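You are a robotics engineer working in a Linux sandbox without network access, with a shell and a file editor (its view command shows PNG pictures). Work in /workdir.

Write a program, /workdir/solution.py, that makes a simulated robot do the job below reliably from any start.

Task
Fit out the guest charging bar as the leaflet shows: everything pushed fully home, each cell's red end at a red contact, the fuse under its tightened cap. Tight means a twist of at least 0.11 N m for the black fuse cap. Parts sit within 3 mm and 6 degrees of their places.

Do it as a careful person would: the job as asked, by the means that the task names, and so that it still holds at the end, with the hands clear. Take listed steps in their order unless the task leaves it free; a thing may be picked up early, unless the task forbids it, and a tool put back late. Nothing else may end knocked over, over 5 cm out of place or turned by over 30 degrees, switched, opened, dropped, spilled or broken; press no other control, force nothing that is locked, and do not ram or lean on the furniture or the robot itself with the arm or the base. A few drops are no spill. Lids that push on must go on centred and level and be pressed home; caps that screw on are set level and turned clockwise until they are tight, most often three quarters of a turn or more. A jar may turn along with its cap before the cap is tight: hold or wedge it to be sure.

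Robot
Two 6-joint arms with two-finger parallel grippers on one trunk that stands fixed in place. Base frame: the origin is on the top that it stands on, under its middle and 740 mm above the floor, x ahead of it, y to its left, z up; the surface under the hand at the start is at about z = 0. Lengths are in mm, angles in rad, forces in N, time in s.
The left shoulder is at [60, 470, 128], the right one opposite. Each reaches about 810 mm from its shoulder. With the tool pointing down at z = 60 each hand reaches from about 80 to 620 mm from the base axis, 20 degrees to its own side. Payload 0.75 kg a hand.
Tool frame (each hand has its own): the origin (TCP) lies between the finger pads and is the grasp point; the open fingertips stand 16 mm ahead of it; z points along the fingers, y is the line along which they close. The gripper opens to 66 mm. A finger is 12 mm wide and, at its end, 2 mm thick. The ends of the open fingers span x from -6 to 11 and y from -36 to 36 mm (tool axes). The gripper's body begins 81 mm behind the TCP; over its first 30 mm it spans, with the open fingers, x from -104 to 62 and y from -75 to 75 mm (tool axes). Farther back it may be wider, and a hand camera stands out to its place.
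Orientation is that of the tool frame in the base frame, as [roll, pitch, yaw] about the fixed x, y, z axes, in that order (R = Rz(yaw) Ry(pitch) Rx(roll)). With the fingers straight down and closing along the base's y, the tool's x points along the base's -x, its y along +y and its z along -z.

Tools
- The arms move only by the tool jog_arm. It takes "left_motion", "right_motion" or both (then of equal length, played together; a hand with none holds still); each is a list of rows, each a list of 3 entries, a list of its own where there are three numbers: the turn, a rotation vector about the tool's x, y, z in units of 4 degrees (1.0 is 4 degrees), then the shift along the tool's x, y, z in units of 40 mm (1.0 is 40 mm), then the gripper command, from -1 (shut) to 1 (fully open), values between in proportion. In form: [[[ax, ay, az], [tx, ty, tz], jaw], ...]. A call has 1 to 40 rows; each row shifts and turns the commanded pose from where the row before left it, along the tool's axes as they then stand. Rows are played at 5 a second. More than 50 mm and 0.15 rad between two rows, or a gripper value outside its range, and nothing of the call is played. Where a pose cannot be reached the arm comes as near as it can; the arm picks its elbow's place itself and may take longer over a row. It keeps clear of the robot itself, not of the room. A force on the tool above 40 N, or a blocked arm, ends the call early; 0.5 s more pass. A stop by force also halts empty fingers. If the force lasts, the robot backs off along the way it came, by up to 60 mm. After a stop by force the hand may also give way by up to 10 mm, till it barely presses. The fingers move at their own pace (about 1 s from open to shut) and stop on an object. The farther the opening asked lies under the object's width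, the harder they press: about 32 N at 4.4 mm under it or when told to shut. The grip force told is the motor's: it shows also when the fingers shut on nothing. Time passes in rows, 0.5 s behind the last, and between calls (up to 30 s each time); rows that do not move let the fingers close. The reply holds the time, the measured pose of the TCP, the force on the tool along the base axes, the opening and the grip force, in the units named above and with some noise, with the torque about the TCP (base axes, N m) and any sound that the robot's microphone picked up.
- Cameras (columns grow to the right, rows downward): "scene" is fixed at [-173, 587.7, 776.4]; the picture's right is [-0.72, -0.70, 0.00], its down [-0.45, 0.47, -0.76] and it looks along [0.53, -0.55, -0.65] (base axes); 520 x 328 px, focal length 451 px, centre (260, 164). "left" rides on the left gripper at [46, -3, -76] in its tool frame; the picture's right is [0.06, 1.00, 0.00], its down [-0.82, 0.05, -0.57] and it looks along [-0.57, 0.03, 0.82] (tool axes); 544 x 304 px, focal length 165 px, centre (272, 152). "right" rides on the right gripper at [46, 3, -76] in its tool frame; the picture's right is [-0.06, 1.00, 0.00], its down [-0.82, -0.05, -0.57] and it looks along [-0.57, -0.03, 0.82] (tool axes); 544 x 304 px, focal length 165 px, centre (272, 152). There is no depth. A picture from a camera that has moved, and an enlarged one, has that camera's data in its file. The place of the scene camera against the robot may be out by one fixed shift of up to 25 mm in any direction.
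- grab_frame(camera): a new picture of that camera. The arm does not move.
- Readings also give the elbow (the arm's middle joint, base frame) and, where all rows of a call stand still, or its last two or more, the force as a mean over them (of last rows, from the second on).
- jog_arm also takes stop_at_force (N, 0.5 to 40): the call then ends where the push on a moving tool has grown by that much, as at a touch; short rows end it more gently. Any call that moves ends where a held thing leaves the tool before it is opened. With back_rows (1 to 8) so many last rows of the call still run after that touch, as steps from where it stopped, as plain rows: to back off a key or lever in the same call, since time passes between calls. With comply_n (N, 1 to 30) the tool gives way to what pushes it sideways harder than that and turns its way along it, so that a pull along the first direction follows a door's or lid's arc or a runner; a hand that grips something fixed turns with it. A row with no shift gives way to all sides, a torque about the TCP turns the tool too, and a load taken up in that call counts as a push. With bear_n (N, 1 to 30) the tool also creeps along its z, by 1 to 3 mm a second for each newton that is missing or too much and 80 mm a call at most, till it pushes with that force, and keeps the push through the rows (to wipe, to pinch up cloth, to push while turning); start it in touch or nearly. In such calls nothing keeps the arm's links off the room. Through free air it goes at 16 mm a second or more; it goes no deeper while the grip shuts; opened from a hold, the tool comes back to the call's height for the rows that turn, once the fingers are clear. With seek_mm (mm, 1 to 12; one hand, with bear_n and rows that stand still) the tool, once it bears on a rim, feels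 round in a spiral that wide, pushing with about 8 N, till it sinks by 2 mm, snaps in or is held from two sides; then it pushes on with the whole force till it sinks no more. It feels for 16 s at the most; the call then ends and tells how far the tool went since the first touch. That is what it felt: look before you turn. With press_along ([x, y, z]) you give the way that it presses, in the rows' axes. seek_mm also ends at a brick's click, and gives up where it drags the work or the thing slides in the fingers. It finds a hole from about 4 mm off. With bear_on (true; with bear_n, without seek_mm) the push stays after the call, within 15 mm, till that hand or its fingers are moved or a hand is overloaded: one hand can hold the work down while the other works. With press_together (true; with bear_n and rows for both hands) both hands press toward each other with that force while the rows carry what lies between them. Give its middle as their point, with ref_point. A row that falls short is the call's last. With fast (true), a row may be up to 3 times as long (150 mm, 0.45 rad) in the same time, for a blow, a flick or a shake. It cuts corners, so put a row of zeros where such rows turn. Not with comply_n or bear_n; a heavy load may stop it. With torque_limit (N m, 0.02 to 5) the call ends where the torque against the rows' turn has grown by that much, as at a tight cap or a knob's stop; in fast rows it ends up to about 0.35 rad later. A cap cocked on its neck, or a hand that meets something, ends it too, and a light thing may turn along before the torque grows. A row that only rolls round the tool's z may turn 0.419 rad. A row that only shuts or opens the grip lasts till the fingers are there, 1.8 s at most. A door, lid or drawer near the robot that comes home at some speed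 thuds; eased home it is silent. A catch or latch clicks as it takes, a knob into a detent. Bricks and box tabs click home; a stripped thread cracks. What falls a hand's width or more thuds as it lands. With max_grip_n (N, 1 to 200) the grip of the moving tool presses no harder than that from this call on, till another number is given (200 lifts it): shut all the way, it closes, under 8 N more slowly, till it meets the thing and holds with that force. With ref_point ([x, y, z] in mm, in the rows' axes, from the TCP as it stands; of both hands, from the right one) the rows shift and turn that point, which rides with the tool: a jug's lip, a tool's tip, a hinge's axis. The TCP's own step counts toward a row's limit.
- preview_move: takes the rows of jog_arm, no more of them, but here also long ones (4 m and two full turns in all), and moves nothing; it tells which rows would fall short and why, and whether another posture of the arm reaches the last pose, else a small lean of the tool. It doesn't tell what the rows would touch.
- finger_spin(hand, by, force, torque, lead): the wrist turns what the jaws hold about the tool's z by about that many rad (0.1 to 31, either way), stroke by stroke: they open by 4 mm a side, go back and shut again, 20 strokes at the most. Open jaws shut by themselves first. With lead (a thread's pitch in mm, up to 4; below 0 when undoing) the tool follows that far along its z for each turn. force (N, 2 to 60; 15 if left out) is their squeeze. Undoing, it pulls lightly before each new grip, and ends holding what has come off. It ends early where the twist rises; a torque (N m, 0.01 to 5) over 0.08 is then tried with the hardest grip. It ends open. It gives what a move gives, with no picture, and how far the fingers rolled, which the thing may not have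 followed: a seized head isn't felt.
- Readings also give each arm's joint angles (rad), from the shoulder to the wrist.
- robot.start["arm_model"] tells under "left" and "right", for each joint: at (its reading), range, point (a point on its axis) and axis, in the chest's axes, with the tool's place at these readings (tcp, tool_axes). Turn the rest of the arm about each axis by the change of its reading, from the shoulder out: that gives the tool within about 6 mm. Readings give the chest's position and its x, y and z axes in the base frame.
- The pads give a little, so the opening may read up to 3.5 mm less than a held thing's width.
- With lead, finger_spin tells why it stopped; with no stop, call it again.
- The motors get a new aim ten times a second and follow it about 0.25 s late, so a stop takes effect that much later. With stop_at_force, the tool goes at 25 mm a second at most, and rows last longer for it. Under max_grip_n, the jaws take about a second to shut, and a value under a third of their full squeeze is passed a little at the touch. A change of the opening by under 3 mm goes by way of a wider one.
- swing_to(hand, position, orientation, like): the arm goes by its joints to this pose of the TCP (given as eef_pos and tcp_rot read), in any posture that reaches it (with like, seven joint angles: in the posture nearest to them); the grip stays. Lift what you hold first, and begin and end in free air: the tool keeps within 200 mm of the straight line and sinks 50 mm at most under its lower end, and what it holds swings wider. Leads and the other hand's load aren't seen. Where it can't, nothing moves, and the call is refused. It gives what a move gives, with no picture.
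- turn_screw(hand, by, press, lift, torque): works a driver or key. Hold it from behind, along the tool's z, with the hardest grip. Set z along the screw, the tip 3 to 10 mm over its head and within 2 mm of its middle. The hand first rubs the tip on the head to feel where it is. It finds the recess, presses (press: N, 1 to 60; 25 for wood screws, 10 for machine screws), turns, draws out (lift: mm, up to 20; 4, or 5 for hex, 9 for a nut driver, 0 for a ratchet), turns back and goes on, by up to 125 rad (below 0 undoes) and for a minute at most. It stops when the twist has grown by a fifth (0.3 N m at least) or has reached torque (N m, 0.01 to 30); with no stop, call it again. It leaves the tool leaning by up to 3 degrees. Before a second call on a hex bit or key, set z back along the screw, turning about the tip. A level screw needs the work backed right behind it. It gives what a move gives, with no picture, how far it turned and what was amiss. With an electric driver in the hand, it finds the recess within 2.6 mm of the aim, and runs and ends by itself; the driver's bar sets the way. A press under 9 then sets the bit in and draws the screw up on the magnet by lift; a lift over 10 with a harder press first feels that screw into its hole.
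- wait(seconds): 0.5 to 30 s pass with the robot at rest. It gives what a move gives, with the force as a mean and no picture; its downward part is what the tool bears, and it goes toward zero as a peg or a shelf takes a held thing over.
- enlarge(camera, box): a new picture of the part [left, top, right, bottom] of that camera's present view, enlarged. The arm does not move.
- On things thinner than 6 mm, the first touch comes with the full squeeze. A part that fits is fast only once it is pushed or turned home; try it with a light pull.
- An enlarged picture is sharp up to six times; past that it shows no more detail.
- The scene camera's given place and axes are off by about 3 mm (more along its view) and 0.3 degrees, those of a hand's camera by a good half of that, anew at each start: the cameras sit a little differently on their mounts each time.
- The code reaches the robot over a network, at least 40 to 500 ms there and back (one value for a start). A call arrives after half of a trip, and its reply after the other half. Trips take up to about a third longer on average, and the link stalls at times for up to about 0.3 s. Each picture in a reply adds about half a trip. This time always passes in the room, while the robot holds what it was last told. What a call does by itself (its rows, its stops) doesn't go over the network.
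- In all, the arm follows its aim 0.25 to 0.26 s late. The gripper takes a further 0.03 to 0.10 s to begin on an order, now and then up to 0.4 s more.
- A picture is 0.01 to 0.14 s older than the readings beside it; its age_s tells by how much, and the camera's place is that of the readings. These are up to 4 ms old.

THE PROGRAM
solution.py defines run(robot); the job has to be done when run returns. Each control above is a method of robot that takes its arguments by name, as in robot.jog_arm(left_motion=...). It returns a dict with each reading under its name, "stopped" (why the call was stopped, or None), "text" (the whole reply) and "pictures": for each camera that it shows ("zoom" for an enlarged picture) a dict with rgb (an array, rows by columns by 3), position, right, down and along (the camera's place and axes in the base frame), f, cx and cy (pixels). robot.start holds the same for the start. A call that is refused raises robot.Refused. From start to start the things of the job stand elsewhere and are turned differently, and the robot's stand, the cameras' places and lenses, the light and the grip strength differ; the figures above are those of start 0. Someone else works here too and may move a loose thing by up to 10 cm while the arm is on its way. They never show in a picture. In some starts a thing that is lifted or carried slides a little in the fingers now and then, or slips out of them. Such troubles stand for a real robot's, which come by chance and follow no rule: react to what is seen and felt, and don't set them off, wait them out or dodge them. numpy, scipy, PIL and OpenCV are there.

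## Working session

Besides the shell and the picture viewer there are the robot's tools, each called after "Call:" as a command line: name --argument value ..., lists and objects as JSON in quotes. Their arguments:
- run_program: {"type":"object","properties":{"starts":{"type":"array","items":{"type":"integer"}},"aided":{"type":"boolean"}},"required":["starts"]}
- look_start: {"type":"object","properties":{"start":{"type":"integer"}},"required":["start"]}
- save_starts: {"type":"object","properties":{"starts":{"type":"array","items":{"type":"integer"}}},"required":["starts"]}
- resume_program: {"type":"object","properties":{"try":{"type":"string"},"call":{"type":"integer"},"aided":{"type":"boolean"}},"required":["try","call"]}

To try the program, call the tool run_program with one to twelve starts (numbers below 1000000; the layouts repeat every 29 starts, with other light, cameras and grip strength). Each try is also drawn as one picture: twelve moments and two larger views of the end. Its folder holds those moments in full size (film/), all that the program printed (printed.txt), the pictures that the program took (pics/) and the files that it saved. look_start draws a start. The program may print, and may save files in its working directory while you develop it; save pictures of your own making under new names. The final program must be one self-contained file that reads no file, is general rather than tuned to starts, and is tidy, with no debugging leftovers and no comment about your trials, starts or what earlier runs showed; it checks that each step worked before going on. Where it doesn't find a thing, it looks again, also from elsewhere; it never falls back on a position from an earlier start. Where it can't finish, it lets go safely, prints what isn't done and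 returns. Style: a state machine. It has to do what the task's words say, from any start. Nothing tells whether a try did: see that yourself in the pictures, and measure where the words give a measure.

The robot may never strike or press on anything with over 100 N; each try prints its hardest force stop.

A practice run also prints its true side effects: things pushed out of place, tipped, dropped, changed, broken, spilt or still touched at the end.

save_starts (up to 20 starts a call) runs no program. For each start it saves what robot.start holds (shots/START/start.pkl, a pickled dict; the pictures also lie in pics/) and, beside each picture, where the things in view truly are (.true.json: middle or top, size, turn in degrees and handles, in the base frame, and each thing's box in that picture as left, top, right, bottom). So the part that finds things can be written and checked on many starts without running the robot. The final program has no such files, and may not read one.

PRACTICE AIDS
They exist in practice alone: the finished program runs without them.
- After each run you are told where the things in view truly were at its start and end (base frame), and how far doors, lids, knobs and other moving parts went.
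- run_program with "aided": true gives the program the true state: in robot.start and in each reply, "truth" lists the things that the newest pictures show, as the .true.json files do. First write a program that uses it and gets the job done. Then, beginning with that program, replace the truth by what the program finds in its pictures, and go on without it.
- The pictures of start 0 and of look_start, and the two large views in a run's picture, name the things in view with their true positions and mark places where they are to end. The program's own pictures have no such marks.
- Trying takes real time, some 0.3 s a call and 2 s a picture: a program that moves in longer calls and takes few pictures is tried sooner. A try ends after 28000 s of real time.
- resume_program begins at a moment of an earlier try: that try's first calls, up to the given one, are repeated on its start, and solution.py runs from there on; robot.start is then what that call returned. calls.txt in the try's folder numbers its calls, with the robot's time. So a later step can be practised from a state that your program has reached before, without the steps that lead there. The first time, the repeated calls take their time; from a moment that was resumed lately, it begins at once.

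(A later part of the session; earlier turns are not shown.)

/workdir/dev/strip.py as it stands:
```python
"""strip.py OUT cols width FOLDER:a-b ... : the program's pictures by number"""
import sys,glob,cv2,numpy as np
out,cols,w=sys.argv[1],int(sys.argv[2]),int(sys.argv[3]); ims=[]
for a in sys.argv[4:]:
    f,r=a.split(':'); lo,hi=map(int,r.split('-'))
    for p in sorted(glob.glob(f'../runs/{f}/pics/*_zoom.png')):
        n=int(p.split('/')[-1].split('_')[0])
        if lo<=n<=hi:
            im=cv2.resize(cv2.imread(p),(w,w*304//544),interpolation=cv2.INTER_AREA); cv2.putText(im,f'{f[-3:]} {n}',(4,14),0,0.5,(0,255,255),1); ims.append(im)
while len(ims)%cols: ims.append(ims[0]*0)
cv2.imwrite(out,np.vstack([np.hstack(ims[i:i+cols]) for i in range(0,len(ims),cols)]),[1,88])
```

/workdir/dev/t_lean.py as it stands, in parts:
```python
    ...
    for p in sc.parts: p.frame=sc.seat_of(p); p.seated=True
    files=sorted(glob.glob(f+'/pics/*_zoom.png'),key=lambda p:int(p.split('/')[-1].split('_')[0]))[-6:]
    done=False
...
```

Call:
run_program --starts '[394,395,396,397,398,399,400,401,402,403,404,405]'

```text
start 394: the program ran to its end; ended at 951 s after 513 calls; force stops 0; side effects: none; picture: runs/039_start394/film.png
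truly, at the start (base frame, mm): ceramic fuse middle [428.0, -195.0, 20.0], turned 90.0 degrees; white usb charger middle [525.0, 231.0, 13.0], turned 16.0 degrees; black usb charger middle [347.0, 86.0, 34.0], turned 8.0 degrees; red travel adaptor middle [461.0, 278.0, 24.0], turned -11.0 degrees; silver battery charger middle [398.0, -40.0, 34.0], turned 90.0 degrees; green blanking plug middle [398.0, -130.0, 24.0], turned 90.0 degrees; yellow night light middle [522.0, 175.0, 24.0], turned 179.0 degrees; teal mini fan middle [466.0, 85.0, 55.0], turned 90.0 degrees; blue flat-pin charger middle [515.0, -43.0, 17.0], turned 90.0 degrees; purple cell middle [440.0, -135.0, 35.0], turned -90.0 degrees; purple cell middle [478.0, -135.0, 35.0], turned 90.0 degrees; black fuse cap middle [447.0, -273.0, 13.0], turned 39.0 degrees; thumb screw middle [362.0, 363.0, 19.0], turned 90.0 degrees; thumb screw middle [318.0, 363.0, 19.0], turned 90.0 degrees; yellow fuse middle [366.0, 409.0, 23.0], turned -90.0 degrees; circuit board middle [316.0, 409.0, 24.0], turned -90.0 degrees
truly, at the end (base frame, mm): ceramic fuse middle [280.0, -222.0, 45.0], turned 74.0 degrees; white usb charger middle [280.0, 194.0, 51.0], turned -90.0 degrees; black usb charger middle [280.0, 106.0, 51.0], turned 90.0 degrees; red travel adaptor middle [280.0, 18.0, 45.0], turned 90.0 degrees; silver battery charger middle [280.0, -70.0, 50.0], turned 90.0 degrees; green blanking plug middle [280.0, -158.0, 40.0], turned -90.0 degrees; yellow night light middle [280.0, 194.0, 101.0], turned 90.0 degrees; teal mini fan middle [280.0, 107.0, 111.0], turned 88.0 degrees; blue flat-pin charger middle [280.0, 18.0, 75.0], turned 91.0 degrees; purple cell middle [292.0, -70.0, 73.0], turned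 91.0 degrees; purple cell middle [267.0, -70.0, 73.0], turned 90.0 degrees; black fuse cap middle [280.0, -222.0, 53.0], turned -45.0 degrees; circuit board middle [316.0, 409.0, 24.0], turned -90.0 degrees; blue disc middle [290.0, -420.0, 16.0], turned -70.0 degrees; thumb screw middle [318.0, 363.0, 19.0], turned 90.0 degrees; yellow fuse middle [366.0, 409.0, 23.0], turned -90.0 degrees
yellow night light, grip: the fingers met something
yellow night light, check: it is not home
The bar is fitted out.

start 395: the program ran to its end; ended at 912 s after 484 calls; force stops 0; side effects: none; picture: runs/039_start395/film.png
truly, at the start (base frame, mm): ceramic fuse middle [428.0, -295.0, 20.0], turned 90.0 degrees; white usb charger middle [431.0, 214.0, 13.0], turned -156.0 degrees; black usb charger middle [344.0, 136.0, 25.0], turned -90.0 degrees; red travel adaptor middle [351.0, 32.0, 27.0], turned -109.0 degrees; silver battery charger middle [398.0, -140.0, 34.0], turned 90.0 degrees; green blanking plug middle [436.0, -420.0, 19.0], turned -161.0 degrees; yellow night light middle [499.0, 185.0, 11.0], turned -174.0 degrees; teal mini fan middle [466.0, -15.0, 55.0], turned 90.0 degrees; blue flat-pin charger middle [347.0, -295.0, 25.0], turned -90.0 degrees; purple cell middle [439.0, -235.0, 35.0], turned -90.0 degrees; purple cell middle [477.0, -235.0, 35.0], turned 90.0 degrees; black fuse cap middle [376.0, -416.0, 13.0], turned -11.0 degrees; thumb screw middle [362.0, 263.0, 19.0], turned 90.0 degrees; thumb screw middle [318.0, 263.0, 19.0], turned 90.0 degrees; plug block middle [428.0, -90.0, 18.0], turned -90.0 degrees; yellow fuse middle [366.0, 309.0, 23.0], turned -90.0 degrees
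truly, at the end (base frame, mm): ceramic fuse middle [280.0, -321.0, 45.0], turned -30.0 degrees; white usb charger middle [280.0, 94.0, 51.0], turned 90.0 degrees; black usb charger middle [280.0, 6.0, 51.0], turned 90.0 degrees; red travel adaptor middle [280.0, -82.0, 45.0], turned 90.0 degrees; silver battery charger middle [280.0, -170.0, 50.0], turned 90.0 degrees; green blanking plug middle [280.0, -258.0, 40.0], turned -90.0 degrees; yellow night light middle [281.0, 93.0, 101.0], turned 92.0 degrees; teal mini fan middle [280.0, 6.0, 111.0], turned 90.0 degrees; blue flat-pin charger middle [280.0, -82.0, 75.0], turned 90.0 degrees; purple cell middle [292.0, -170.0, 73.0], turned 90.0 degrees; purple cell middle [267.0, -170.0, 73.0], turned 90.0 degrees; black fuse cap middle [280.0, -322.0, 53.0], turned 15.0 degrees; blue disc middle [290.0, -520.0, 16.0], turned -70.0 degrees; battery case middle [295.0, 530.0, 11.0], turned -90.0 degrees; circuit board middle [316.0, 309.0, 24.0], turned -90.0 degrees; yellow disc middle [420.0, -520.0, 13.0], turned -70.0 degrees
The bar is fitted out.

start 396: the program ran to its end; ended at 1111 s after 509 calls; force stops 0; side effects: none; picture: runs/039_start396/film.png
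truly, at the start (base frame, mm): ceramic fuse middle [428.0, -245.0, 20.0], turned 90.0 degrees; white usb charger middle [432.0, 250.0, 13.0], turned -177.0 degrees; black usb charger middle [549.0, 205.0, 13.0], turned 58.0 degrees; red travel adaptor middle [398.0, 0.0, 29.0], turned 90.0 degrees; silver battery charger middle [398.0, -90.0, 34.0], turned 90.0 degrees; green blanking plug middle [398.0, -180.0, 24.0], turned 90.0 degrees; yellow night light middle [339.0, 35.0, 30.0], turned 132.0 degrees; teal mini fan middle [466.0, 35.0, 55.0], turned 90.0 degrees; blue flat-pin charger middle [497.0, -351.0, 23.0], turned 100.0 degrees; purple cell middle [440.0, -185.0, 35.0], turned -90.0 degrees; purple cell middle [478.0, -185.0, 35.0], turned 90.0 degrees; black fuse cap middle [410.0, -375.0, 13.0], turned -75.0 degrees; plug block middle [428.0, -40.0, 18.0], turned -90.0 degrees; charging bar leaflet middle [623.0, -66.0, 133.0], turned -88.0 degrees; thumb screw middle [362.0, 313.0, 19.0], turned 90.0 degrees; thumb screw middle [318.0, 313.0, 19.0], turned 90.0 degrees
truly, at the end (base frame, mm): ceramic fuse middle [280.0, -272.0, 45.0], turned -60.0 degrees; white usb charger middle [280.0, 144.0, 51.0], turned 90.0 degrees; black usb charger middle [280.0, 56.0, 51.0], turned 90.0 degrees; red travel adaptor middle [280.0, -32.0, 45.0], turned 90.0 degrees; silver battery charger middle [280.0, -120.0, 50.0], turned 90.0 degrees; green blanking plug middle [280.0, -208.0, 40.0], turned 90.0 degrees; yellow night light middle [280.0, 144.0, 101.0], turned -90.0 degrees; teal mini fan middle [281.0, 54.0, 111.0], turned 89.0 degrees; blue flat-pin charger middle [280.0, -32.0, 75.0], turned 90.0 degrees; purple cell middle [268.0, -120.0,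 73.0], turned 90.0 degrees; purple cell middle [292.0, -120.0, 73.0], turned 91.0 degrees; black fuse cap middle [280.0, -272.0, 53.0], turned 105.0 degrees; blue disc middle [290.0, -470.0, 16.0], turned -70.0 degrees; battery case middle [295.0, 580.0, 11.0], turned -90.0 degrees; circuit board middle [316.0, 359.0, 24.0], turned -90.0 degrees; yellow fuse middle [366.0, 359.0, 23.0], turned -90.0 degrees
The bar is fitted out.

start 397: the program ran to its end; ended at 1079 s after 541 calls; force stops 0; side effects: none; picture: runs/039_start397/film.png
truly, at the start (base frame, mm): ceramic fuse middle [428.0, -95.0, 20.0], turned 90.0 degrees; white usb charger middle [456.0, 380.0, 13.0], turned 131.0 degrees; black usb charger middle [348.0, 289.0, 29.0], turned 90.0 degrees; red travel adaptor middle [398.0, 150.0, 29.0], turned 90.0 degrees; silver battery charger middle [398.0, 60.0, 34.0], turned 90.0 degrees; green blanking plug middle [353.0, -209.0, 19.0], turned 168.0 degrees; yellow night light middle [466.0, 265.0, 45.0], turned 90.0 degrees; teal mini fan middle [466.0, 185.0, 55.0], turned 90.0 degrees; blue flat-pin charger middle [466.0, 105.0, 31.0], turned 90.0 degrees; purple cell middle [439.0, -35.0, 35.0], turned -90.0 degrees; purple cell middle [477.0, -35.0, 35.0], turned 90.0 degrees; black fuse cap middle [443.0, -181.0, 13.0], turned 74.0 degrees; plug block middle [428.0, 110.0, 18.0], turned -90.0 degrees; blue disc middle [290.0, -320.0, 16.0], turned -70.0 degrees; yellow disc middle [420.0, -320.0, 13.0], turned -70.0 degrees; thumb screw middle [318.0, 463.0, 19.0], turned 90.0 degrees
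truly, at the end (base frame, mm): ceramic fuse middle [280.0, -122.0, 45.0], turned 86.0 degrees; white usb charger middle [280.0, 294.0, 51.0], turned -90.0 degrees; black usb charger middle [280.0, 206.0, 51.0], turned 90.0 degrees; red travel adaptor middle [280.0, 118.0, 45.0], turned 90.0 degrees; silver battery charger middle [280.0, 30.0, 50.0], turned 90.0 degrees; green blanking plug middle [280.0, -58.0, 40.0], turned -90.0 degrees; yellow night light middle [280.0, 294.0, 101.0], turned 90.0 degrees; teal mini fan middle [280.0, 206.0, 111.0], turned 89.0 degrees; blue flat-pin charger middle [280.0, 118.0, 75.0], turned 90.0 degrees; purple cell middle [267.0, 29.0, 74.0], turned 90.0 degrees; purple cell middle [292.0, 29.0, 74.0], turned 90.0 degrees; black fuse cap middle [280.0, -122.0, 53.0], turned 47.0 degrees; thumb screw middle [318.0, 463.0, 19.0], turned 90.0 degrees; circuit board middle [316.0, 509.0, 24.0], turned -90.0 degrees; winder foot middle [300.0, -490.0, 58.0], turned -90.0 degrees; small parts block middle [330.0, 495.0, 10.0], turned -90.0 degrees
fuse, carry: it lies askew in the fingers
purple cell, grip: the fingers met something
The bar is fitted out.

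start 398: the program ran to its end; ended at 819 s after 461 calls; force stops 0; side effects: none; picture: runs/039_start398/film.png
truly, at the start (base frame, mm): ceramic fuse middle [428.0, -195.0, 20.0], turned 90.0 degrees; white usb charger middle [345.0, 164.0, 28.0], turned -90.0 degrees; black usb charger middle [548.0, 247.0, 13.0], turned -89.0 degrees; red travel adaptor middle [428.0, 314.0, 24.0], turned 171.0 degrees; silver battery charger middle [398.0, -40.0, 34.0], turned 90.0 degrees; green blanking plug middle [391.0, -309.0, 19.0], turned 71.0 degrees; yellow night light middle [347.0, 286.0, 30.0], turned 145.0 degrees; teal mini fan middle [466.0, 85.0, 55.0], turned 90.0 degrees; purple cell middle [440.0, -135.0, 35.0], turned -90.0 degrees; purple cell middle [478.0, -135.0, 35.0], turned 90.0 degrees; black fuse cap middle [332.0, -319.0, 13.0], turned -65.0 degrees; plug block middle [428.0, 10.0, 18.0], turned -90.0 degrees; thumb screw middle [318.0, 363.0, 19.0], turned 90.0 degrees; thumb screw middle [362.0, 363.0, 19.0], turned 90.0 degrees; charging bar leaflet middle [629.0, -10.0, 133.0], turned -90.0 degrees; circuit board middle [316.0, 409.0, 24.0], turned -90.0 degrees
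truly, at the end (base frame, mm): ceramic fuse middle [280.0, -221.0, 45.0], turned 61.0 degrees; white usb charger middle [280.0, 194.0, 51.0], turned 90.0 degrees; black usb charger middle [280.0, 106.0, 51.0], turned 90.0 degrees; red travel adaptor middle [280.0, 18.0, 45.0], turned -90.0 degrees; silver battery charger middle [280.0, -70.0, 50.0], turned 90.0 degrees; green blanking plug middle [280.0, -158.0, 40.0], turned -90.0 degrees; yellow night light middle [280.0, 194.0, 101.0], turned 90.0 degrees; teal mini fan middle [281.0, 107.0, 111.0], turned 91.0 degrees; blue flat-pin charger middle [280.0, 18.0, 75.0], turned -90.0 degrees; purple cell middle [292.0, -70.0, 73.0], turned 90.0 degrees; purple cell middle [267.0, -70.0, 73.0], turned 90.0 degrees; black fuse cap middle [280.0, -222.0, 53.0], turned 164.0 degrees; circuit board middle [316.0, 409.0, 24.0], turned -90.0 degrees; blue disc middle [290.0, -420.0, 16.0], turned -70.0 degrees; thumb screw middle [318.0, 363.0, 19.0], turned 90.0 degrees; yellow fuse middle [366.0, 409.0, 23.0], turned -90.0 degrees
The bar is fitted out.

start 399: the program ran to its end; ended at 917 s after 474 calls; force stops 0; side effects: none; picture: runs/039_start399/film.png
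truly, at the start (base frame, mm): white usb charger middle [345.0, 225.0, 28.0], turned 90.0 degrees; black usb charger middle [518.0, 145.0, 21.0], turned -90.0 degrees; red travel adaptor middle [398.0, 100.0, 29.0], turned 90.0 degrees; silver battery charger middle [464.0, 337.0, 29.0], turned 117.0 degrees; green blanking plug middle [342.0, -58.0, 14.0], turned -90.0 degrees; yellow night light middle [376.0, 335.0, 30.0], turned -129.0 degrees; teal mini fan middle [466.0, 135.0, 55.0], turned 90.0 degrees; blue flat-pin charger middle [348.0, -164.0, 28.0], turned 31.0 degrees; purple cell middle [440.0, -85.0, 35.0], turned -90.0 degrees; purple cell middle [478.0, -85.0, 35.0], turned 90.0 degrees; black fuse cap middle [462.0, -223.0, 13.0], turned 142.0 degrees; plug block middle [428.0, 60.0, 18.0], turned -90.0 degrees; charging bar leaflet middle [629.0, 40.0, 133.0], turned -90.0 degrees; thumb screw middle [318.0, 413.0, 19.0], turned 90.0 degrees; blue disc middle [290.0, -370.0, 16.0], turned -70.0 degrees; thumb screw middle [362.0, 413.0, 19.0], turned 90.0 degrees
truly, at the end (base frame, mm): white usb charger middle [280.0, 244.0, 51.0], turned -90.0 degrees; black usb charger middle [280.0, 156.0, 51.0], turned -90.0 degrees; red travel adaptor middle [280.0, 68.0, 45.0], turned -90.0 degrees; silver battery charger middle [280.0, -20.0, 50.0], turned 90.0 degrees; green blanking plug middle [280.0, -108.0, 40.0], turned 90.0 degrees; yellow night light middle [279.0, 244.0, 101.0], turned 90.0 degrees; teal mini fan middle [280.0, 156.0, 111.0], turned -90.0 degrees; blue flat-pin charger middle [280.0, 68.0, 75.0], turned 90.0 degrees; purple cell middle [292.0, -20.0, 73.0], turned 90.0 degrees; purple cell middle [267.0, -20.0, 73.0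], turned 90.0 degrees; black fuse cap middle [280.0, -172.0, 53.0], turned -94.0 degrees; circuit board middle [316.0, 459.0, 24.0], turned -90.0 degrees; thumb screw middle [318.0, 413.0, 19.0], turned 90.0 degrees; winder foot middle [300.0, -540.0, 58.0], turned -90.0 degrees; yellow fuse middle [366.0, 459.0, 23.0], turned -90.0 degrees; small parts block middle [330.0, 445.0, 10.0], turned -90.0 degrees
The bar is fitted out.

start 400: the program ran to its end; ended at 1174 s after 542 calls; force stops 0; side effects: none; picture: runs/039_start400/film.png
truly, at the start (base frame, mm): ceramic fuse middle [378.0, -245.0, 20.0], turned 90.0 degrees; white usb charger middle [272.0, 226.0, 13.0], turned 69.0 degrees; black usb charger middle [433.0, 253.0, 13.0], turned -77.0 degrees; red travel adaptor middle [348.0, 0.0, 29.0], turned 90.0 degrees; silver battery charger middle [348.0, -90.0, 34.0], turned 90.0 degrees; green blanking plug middle [294.0, -185.0, 14.0], turned 93.0 degrees; yellow night light middle [292.0, -122.0, 11.0], turned -167.0 degrees; teal mini fan middle [416.0, 35.0, 55.0], turned 90.0 degrees; blue flat-pin charger middle [465.0, 90.0, 17.0], turned 90.0 degrees; purple cell middle [390.0, -185.0, 35.0], turned -90.0 degrees; purple cell middle [428.0, -185.0, 35.0], turned 90.0 degrees; black fuse cap middle [162.0, -311.0, 13.0], turned 35.0 degrees; plug block middle [378.0, -40.0, 18.0], turned -90.0 degrees; charging bar leaflet middle [579.0, -60.0, 133.0], turned -90.0 degrees; yellow disc middle [370.0, -470.0, 13.0], turned -70.0 degrees; blue disc middle [240.0, -470.0, 16.0], turned -70.0 degrees
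truly, at the end (base frame, mm): ceramic fuse middle [230.0, -272.0, 45.0], turned -74.0 degrees; white usb charger middle [230.0, 144.0, 51.0], turned 90.0 degrees; black usb charger middle [230.0, 56.0, 51.0], turned 90.0 degrees; red travel adaptor middle [230.0, -32.0, 45.0], turned 90.0 degrees; silver battery charger middle [230.0, -120.0, 50.0], turned 90.0 degrees; green blanking plug middle [230.0, -208.0, 40.0], turned -90.0 degrees; yellow night light middle [231.0, 144.0, 101.0], turned -92.0 degrees; teal mini fan middle [230.0, 58.0, 111.0], turned 89.0 degrees; blue flat-pin charger middle [230.0, -32.0, 75.0], turned 88.0 degrees; purple cell middle [242.0, -120.0, 73.0], turned 90.0 degrees; purple cell middle [217.0, -120.0, 73.0], turned 90.0 degrees; black fuse cap middle [230.0, -272.0, 53.0], turned -67.0 degrees; blue disc middle [240.0, -470.0, 16.0], turned -70.0 degrees; circuit board middle [266.0, 359.0, 24.0], turned -90.0 degrees; battery case middle [245.0, 580.0, 11.0], turned -90.0 degrees; yellow fuse middle [316.0, 359.0, 23.0], turned -90.0 degrees
The bar is fitted out.

start 401: the program ran to its end; ended at 1043 s after 507 calls; force stops 0; side effects: none; picture: runs/039_start401/film.png
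truly, at the start (base frame, mm): ceramic fuse middle [378.0, -245.0, 20.0], turned 90.0 degrees; white usb charger middle [496.0, 236.0, 13.0], turned -168.0 degrees; black usb charger middle [298.0, 95.0, 32.0], turned 121.0 degrees; red travel adaptor middle [348.0, 0.0, 29.0], turned 90.0 degrees; silver battery charger middle [348.0, -90.0, 34.0], turned 90.0 degrees; green blanking plug middle [457.0, -353.0, 19.0], turned 130.0 degrees; yellow night light middle [468.0, 19.0, 12.0], turned 25.0 degrees; teal mini fan middle [416.0, 35.0, 55.0], turned 90.0 degrees; blue flat-pin charger middle [416.0, -45.0, 31.0], turned 90.0 degrees; purple cell middle [390.0, -185.0, 35.0], turned -90.0 degrees; purple cell middle [428.0, -185.0, 35.0], turned 90.0 degrees; black fuse cap middle [266.0, -361.0, 13.0], turned 144.0 degrees; plug block middle [378.0, -40.0, 18.0], turned -90.0 degrees; charging bar leaflet middle [579.0, -60.0, 133.0], turned -90.0 degrees; thumb screw middle [268.0, 313.0, 19.0], turned 90.0 degrees; thumb screw middle [312.0, 313.0, 19.0], turned 90.0 degrees
truly, at the end (base frame, mm): ceramic fuse middle [230.0, -272.0, 45.0], turned -52.0 degrees; white usb charger middle [230.0, 144.0, 51.0], turned 90.0 degrees; black usb charger middle [230.0, 56.0, 51.0], turned -90.0 degrees; red travel adaptor middle [230.0, -32.0, 45.0], turned 90.0 degrees; silver battery charger middle [230.0, -120.0, 50.0], turned 90.0 degrees; green blanking plug middle [230.0, -208.0, 40.0], turned 90.0 degrees; yellow night light middle [230.0, 143.0, 101.0], turned 90.0 degrees; teal mini fan middle [230.0, 56.0, 111.0], turned 91.0 degrees; blue flat-pin charger middle [230.0, -32.0, 75.0], turned 90.0 degrees; purple cell middle [243.0, -120.0, 73.0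], turned 90.0 degrees; purple cell middle [218.0, -120.0, 73.0], turned 90.0 degrees; black fuse cap middle [230.0, -272.0, 53.0], turned 168.0 degrees; blue disc middle [240.0, -470.0, 16.0], turned -70.0 degrees; circuit board middle [266.0, 359.0, 24.0], turned -90.0 degrees; battery case middle [245.0, 580.0, 11.0], turned -90.0 degrees; yellow fuse middle [316.0, 359.0, 23.0], turned -90.0 degrees
The bar is fitted out.

start 402: the program ran to its end; ended at 940 s after 510 calls; force stops 0; side effects: none; picture: runs/039_start402/film.png
truly, at the start (base frame, mm): ceramic fuse middle [415.0, -194.0, 20.0], turned 89.0 degrees; white usb charger middle [396.0, 202.0, 35.0], turned 89.0 degrees; black usb charger middle [394.0, 127.0, 35.0], turned 89.0 degrees; red travel adaptor middle [392.0, 52.0, 29.0], turned 89.0 degrees; silver battery charger middle [389.0, -38.0, 34.0], turned 89.0 degrees; green blanking plug middle [498.0, -314.0, 19.0], turned 131.0 degrees; yellow night light middle [359.0, 280.0, 30.0], turned -130.0 degrees; teal mini fan middle [461.0, 85.0, 55.0], turned 89.0 degrees; blue flat-pin charger middle [409.0, -254.0, 23.0], turned 167.0 degrees; purple cell middle [428.0, -134.0, 35.0], turned -91.0 degrees; purple cell middle [466.0, -135.0, 35.0], turned 89.0 degrees; black fuse cap middle [314.0, -286.0, 13.0], turned -35.0 degrees; thumb screw middle [318.0, 363.0, 19.0], turned 90.0 degrees; plug block middle [421.0, 11.0, 18.0], turned -91.0 degrees; thumb screw middle [362.0, 363.0, 19.0], turned 90.0 degrees; small parts block middle [330.0, 395.0, 10.0], turned -90.0 degrees
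truly, at the end (base frame, mm): ceramic fuse middle [280.0, -222.0, 45.0], turned -82.0 degrees; white usb charger middle [280.0, 194.0, 51.0], turned 90.0 degrees; black usb charger middle [280.0, 106.0, 51.0], turned 90.0 degrees; red travel adaptor middle [280.0, 18.0, 45.0], turned 90.0 degrees; silver battery charger middle [280.0, -70.0, 50.0], turned 90.0 degrees; green blanking plug middle [280.0, -158.0, 40.0], turned 90.0 degrees; yellow night light middle [280.0, 195.0, 101.0], turned -90.0 degrees; teal mini fan middle [280.0, 106.0, 111.0], turned 89.0 degrees; blue flat-pin charger middle [280.0, 17.0, 75.0], turned 90.0 degrees; purple cell middle [292.0, -70.0, 73.0], turned 90.0 degrees; purple cell middle [267.0, -70.0, 73.0], turned 90.0 degrees; black fuse cap middle [280.0, -222.0, 53.0], turned 164.0 degrees; circuit board middle [316.0, 409.0, 24.0], turned -90.0 degrees; blue disc middle [290.0, -420.0, 16.0], turned -70.0 degrees; thumb screw middle [318.0, 363.0, 19.0], turned 90.0 degrees; yellow fuse middle [366.0, 409.0, 23.0], turned -90.0 degrees
blue flat-pin charger, search: it was not where it had been
The bar is fitted out.

start 403: the program ran to its end; ended at 849 s after 452 calls; force stops 0; side effects: none; picture: runs/039_start403/film.png
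truly, at the start (base frame, mm): ceramic fuse middle [428.0, -145.0, 20.0], turned 90.0 degrees; white usb charger middle [448.0, 331.0, 13.0], turned 18.0 degrees; black usb charger middle [346.0, 282.0, 29.0], turned 95.0 degrees; red travel adaptor middle [398.0, 100.0, 29.0], turned 90.0 degrees; silver battery charger middle [398.0, 10.0, 34.0], turned 90.0 degrees; green blanking plug middle [480.0, -217.0, 19.0], turned 167.0 degrees; yellow night light middle [340.0, 90.0, 30.0], turned -116.0 degrees; teal mini fan middle [466.0, 135.0, 55.0], turned 90.0 degrees; blue flat-pin charger middle [466.0, 55.0, 31.0], turned 90.0 degrees; purple cell middle [440.0, -85.0, 35.0], turned -90.0 degrees; purple cell middle [478.0, -85.0, 35.0], turned 90.0 degrees; black fuse cap middle [412.0, -256.0, 13.0], turned -26.0 degrees; plug block middle [428.0, 60.0, 18.0], turned -90.0 degrees; blue disc middle [290.0, -370.0, 16.0], turned -70.0 degrees; charging bar leaflet middle [628.0, 9.0, 133.0], turned -90.0 degrees; yellow disc middle [420.0, -370.0, 13.0], turned -70.0 degrees
truly, at the end (base frame, mm): ceramic fuse middle [280.0, -171.0, 45.0], turned 60.0 degrees; white usb charger middle [280.0, 244.0, 51.0], turned -90.0 degrees; black usb charger middle [280.0, 156.0, 51.0], turned 90.0 degrees; red travel adaptor middle [280.0, 68.0, 45.0], turned -90.0 degrees; silver battery charger middle [280.0, -20.0, 50.0], turned 90.0 degrees; green blanking plug middle [280.0, -108.0, 40.0], turned 90.0 degrees; yellow night light middle [280.0, 245.0, 101.0], turned 90.0 degrees; teal mini fan middle [279.0, 157.0, 111.0], turned 89.0 degrees; blue flat-pin charger middle [280.0, 69.0, 75.0], turned 90.0 degrees; black fuse cap middle [280.0, -172.0, 53.0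], turned -58.0 degrees; circuit board middle [316.0, 459.0, 24.0], turned -90.0 degrees; thumb screw middle [318.0, 413.0, 19.0], turned 90.0 degrees; winder foot middle [300.0, -540.0, 58.0], turned -90.0 degrees; yellow fuse middle [366.0, 459.0, 23.0], turned -90.0 degrees; small parts block middle [330.0, 445.0, 10.0], turned -90.0 degrees; thumb screw middle [362.0, 413.0, 19.0], turned 90.0 degrees
The bar is fitted out.

start 404: the program ran to its end; ended at 1051 s after 613 calls; force stops 0; side effects: none; picture: runs/039_start404/film.png
truly, at the start (base frame, mm): ceramic fuse middle [428.0, -145.0, 20.0], turned 90.0 degrees; white usb charger middle [464.0, 381.0, 13.0], turned 59.0 degrees; black usb charger middle [435.0, 310.0, 13.0], turned -110.0 degrees; red travel adaptor middle [350.0, 282.0, 25.0], turned -91.0 degrees; silver battery charger middle [398.0, 10.0, 34.0], turned 90.0 degrees; green blanking plug middle [465.0, -213.0, 19.0], turned -147.0 degrees; yellow night light middle [466.0, 215.0, 45.0], turned 90.0 degrees; teal mini fan middle [466.0, 135.0, 55.0], turned 90.0 degrees; blue flat-pin charger middle [348.0, 127.0, 28.0], turned 57.0 degrees; purple cell middle [440.0, -85.0, 35.0], turned -90.0 degrees; purple cell middle [478.0, -85.0, 35.0], turned 90.0 degrees; black fuse cap middle [581.0, -216.0, 13.0], turned 69.0 degrees; plug block middle [428.0, 60.0, 18.0], turned -90.0 degrees; thumb screw middle [362.0, 413.0, 19.0], turned 90.0 degrees; thumb screw middle [318.0, 413.0, 19.0], turned 90.0 degrees; yellow fuse middle [366.0, 459.0, 23.0], turned -90.0 degrees
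truly, at the end (base frame, mm): ceramic fuse middle [280.0, -173.0, 45.0], turned 16.0 degrees; white usb charger middle [280.0, 244.0, 51.0], turned -90.0 degrees; black usb charger middle [280.0, 156.0, 51.0], turned 90.0 degrees; red travel adaptor middle [280.0, 68.0, 45.0], turned 90.0 degrees; silver battery charger middle [280.0, -20.0, 50.0], turned 90.0 degrees; green blanking plug middle [280.0, -108.0, 40.0], turned -90.0 degrees; yellow night light middle [280.0, 244.0, 101.0], turned 90.0 degrees; teal mini fan middle [280.0, 156.0, 111.0], turned 89.0 degrees; blue flat-pin charger middle [280.0, 69.0, 75.0], turned -90.0 degrees; purple cell middle [292.0, -20.0, 73.0], turned 90.0 degrees; purple cell middle [267.0, -20.0, 73.0], turned 90.0 degrees; black fuse cap middle [280.0, -172.0, 53.0], turned -108.0 degrees; circuit board middle [316.0, 459.0, 24.0], turned -90.0 degrees; thumb screw middle [318.0, 413.0, 19.0], turned 90.0 degrees; winder foot middle [300.0, -540.0, 58.0], turned -90.0 degrees; small parts block middle [330.0, 445.0, 10.0], turned -90.0 degrees
blue flat-pin charger, insert: it does not go in
The bar is fitted out.

start 405: the program ran to its end; ended at 1021 s after 488 calls; force stops 0; side effects: none; picture: runs/039_start405/film.png
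truly, at the start (base frame, mm): ceramic fuse middle [428.0, -295.0, 20.0], turned 90.0 degrees; white usb charger middle [458.0, 176.0, 13.0], turned 64.0 degrees; black usb charger middle [345.0, 91.0, 28.0], turned 90.0 degrees; red travel adaptor middle [398.0, -50.0, 29.0], turned 90.0 degrees; silver battery charger middle [355.0, -214.0, 33.0], turned 97.0 degrees; green blanking plug middle [344.0, -300.0, 15.0], turned 96.0 degrees; yellow night light middle [352.0, 150.0, 30.0], turned 66.0 degrees; teal mini fan middle [466.0, -15.0, 55.0], turned 90.0 degrees; blue flat-pin charger middle [466.0, -95.0, 31.0], turned 90.0 degrees; purple cell middle [440.0, -235.0, 35.0], turned -90.0 degrees; purple cell middle [478.0, -235.0, 35.0], turned 90.0 degrees; black fuse cap middle [498.0, -384.0, 13.0], turned 20.0 degrees; plug block middle [428.0, -90.0, 18.0], turned -90.0 degrees; thumb screw middle [362.0, 263.0, 19.0], turned 90.0 degrees; thumb screw middle [318.0, 263.0, 19.0], turned 90.0 degrees; small parts block middle [330.0, 295.0, 10.0], turned -90.0 degrees
truly, at the end (base frame, mm): ceramic fuse middle [280.0, -322.0, 45.0], turned -74.0 degrees; white usb charger middle [280.0, 94.0, 51.0], turned 90.0 degrees; black usb charger middle [280.0, 6.0, 51.0], turned -90.0 degrees; red travel adaptor middle [280.0, -82.0, 45.0], turned -90.0 degrees; silver battery charger middle [280.0, -170.0, 50.0], turned 90.0 degrees; green blanking plug middle [280.0, -258.0, 40.0], turned -90.0 degrees; yellow night light middle [280.0, 94.0, 101.0], turned 89.0 degrees; teal mini fan middle [280.0, 5.0, 111.0], turned 91.0 degrees; blue flat-pin charger middle [280.0, -82.0, 75.0], turned 90.0 degrees; purple cell middle [267.0, -170.0, 73.0], turned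 90.0 degrees; purple cell middle [293.0, -170.0, 73.0], turned 90.0 degrees; black fuse cap middle [280.0, -322.0, 53.0], turned 60.0 degrees; blue disc middle [290.0, -520.0, 16.0], turned -70.0 degrees; battery case middle [295.0, 530.0, 11.0], turned -90.0 degrees; circuit board middle [316.0, 309.0, 24.0], turned -90.0 degrees; yellow disc middle [420.0, -520.0, 13.0], turned -70.0 degrees
The bar is fitted out.
```

```bash
cd /workdir/dev; python3 t_lean.py 039 394:280:18 395:280:-82 396:280:-32 397:280:118 398:280:18 399:280:68 400:230:-32 401:230:-32 402:280:18 403:280:68 404:280:68 405:280:-82; ls ../runs/039_start403/pics | tail -8 | tr '\n' ' '; ls ../runs/039_start404/pics/*.png | sed 's/.*\///;s/_zoom.png//' | tail -75 | tr '\n' ' '; python3 strip.py /tmp/f.jpg 5 330 039_start399:74-96 039_start403:490-510
```

```text
394 556 bar 0.82 | teal m sup 0.41 shift [ 0.1  0.9 -0.2] angle 2.4 | yellow sup 0.71 shift [0.1 0.2 0. ] angle 0.4
395 527 bar 0.87 | teal m sup 0.49 shift [-0.1  0.1 -0.3] angle 3.3 | yellow sup 0.76 shift [ 1.2 -0.8  0.1] angle 2.2
396 557 bar 0.67 | teal m sup 0.67 shift [ 0.7 -2.4  0.1] angle 4.0 | yellow sup 0.60 shift [0.7 0.1 0.1] angle 2.9
397 590 bar 0.87 | teal m sup 0.47 shift [ 0.1  0.3 -0.3] angle 2.4 | yellow sup 0.74 shift [0.5 0.  0.1] angle 1.0
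398 502 bar 0.86 | teal m sup 0.46 shift [ 0.8  0.8 -0.3] angle 3.8 | yellow sup 0.74 shift [0.5 0.2 0.1] angle 0.6
399 518 bar 0.87 | teal m sup 0.50 shift [-0.1  0.7 -0.3] angle 2.7 | yellow sup 0.74 shift [-0.1  0.1  0. ] angle 0.6
400 589 bar 0.88 | teal m sup 0.48 shift [ 0.6  1.7 -0.4] angle 2.3 | yellow sup 0.78 shift [ 1.1 -0.3  0.1] angle 2.7
401 553 bar 0.89 | teal m sup 0.49 shift [-0.   0.2 -0.2] angle 3.7 | yellow sup 0.74 shift [ 0.4 -1.2  0.1] angle 3.1
402 554 bar 0.86 | teal m sup 0.46 shift [-0.1  0.6 -0.3] angle 2.7 | yellow sup 0.74 shift [0.3 0.4 0.1] angle 0.9
403 495 bar 0.88 | teal m sup 0.48 shift [-0.3  0.9 -0.3] angle 2.4 | yellow sup 0.76 shift [0.6 0.6 0.1] angle 1.6
404 659 bar 0.84 | teal m sup 0.43 shift [-0.3  1.  -0.2] angle 2.6 | yellow sup 0.72 shift [ 0.3 -0.1  0. ] angle 0.9
405 532 bar 0.87 | teal m sup 0.46 shift [-0.  -0.5 -0.2] angle 3.9 | yellow sup 0.69 shift [ 0.1 -0.2  0.1] angle 0.6
493_zoom.json 493_zoom.png 495_zoom.json 495_zoom.png 497_zoom.json 497_zoom.png 500_zoom.json 500_zoom.png 343 353 355 357 361 363 370 376 378 382 384 392 394 404 406 408 411 413 423 429 431 434 436 444 446 456 458 460 463 465 475 477 482 487 492 498 503 509 515 521 526 531 536 541 543 547 555 561 563 566 568 577 579 589 591 593 595 598 600 608 610 614 621 623 625 628 630 637 639 645 650 657 659 661 664 
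```

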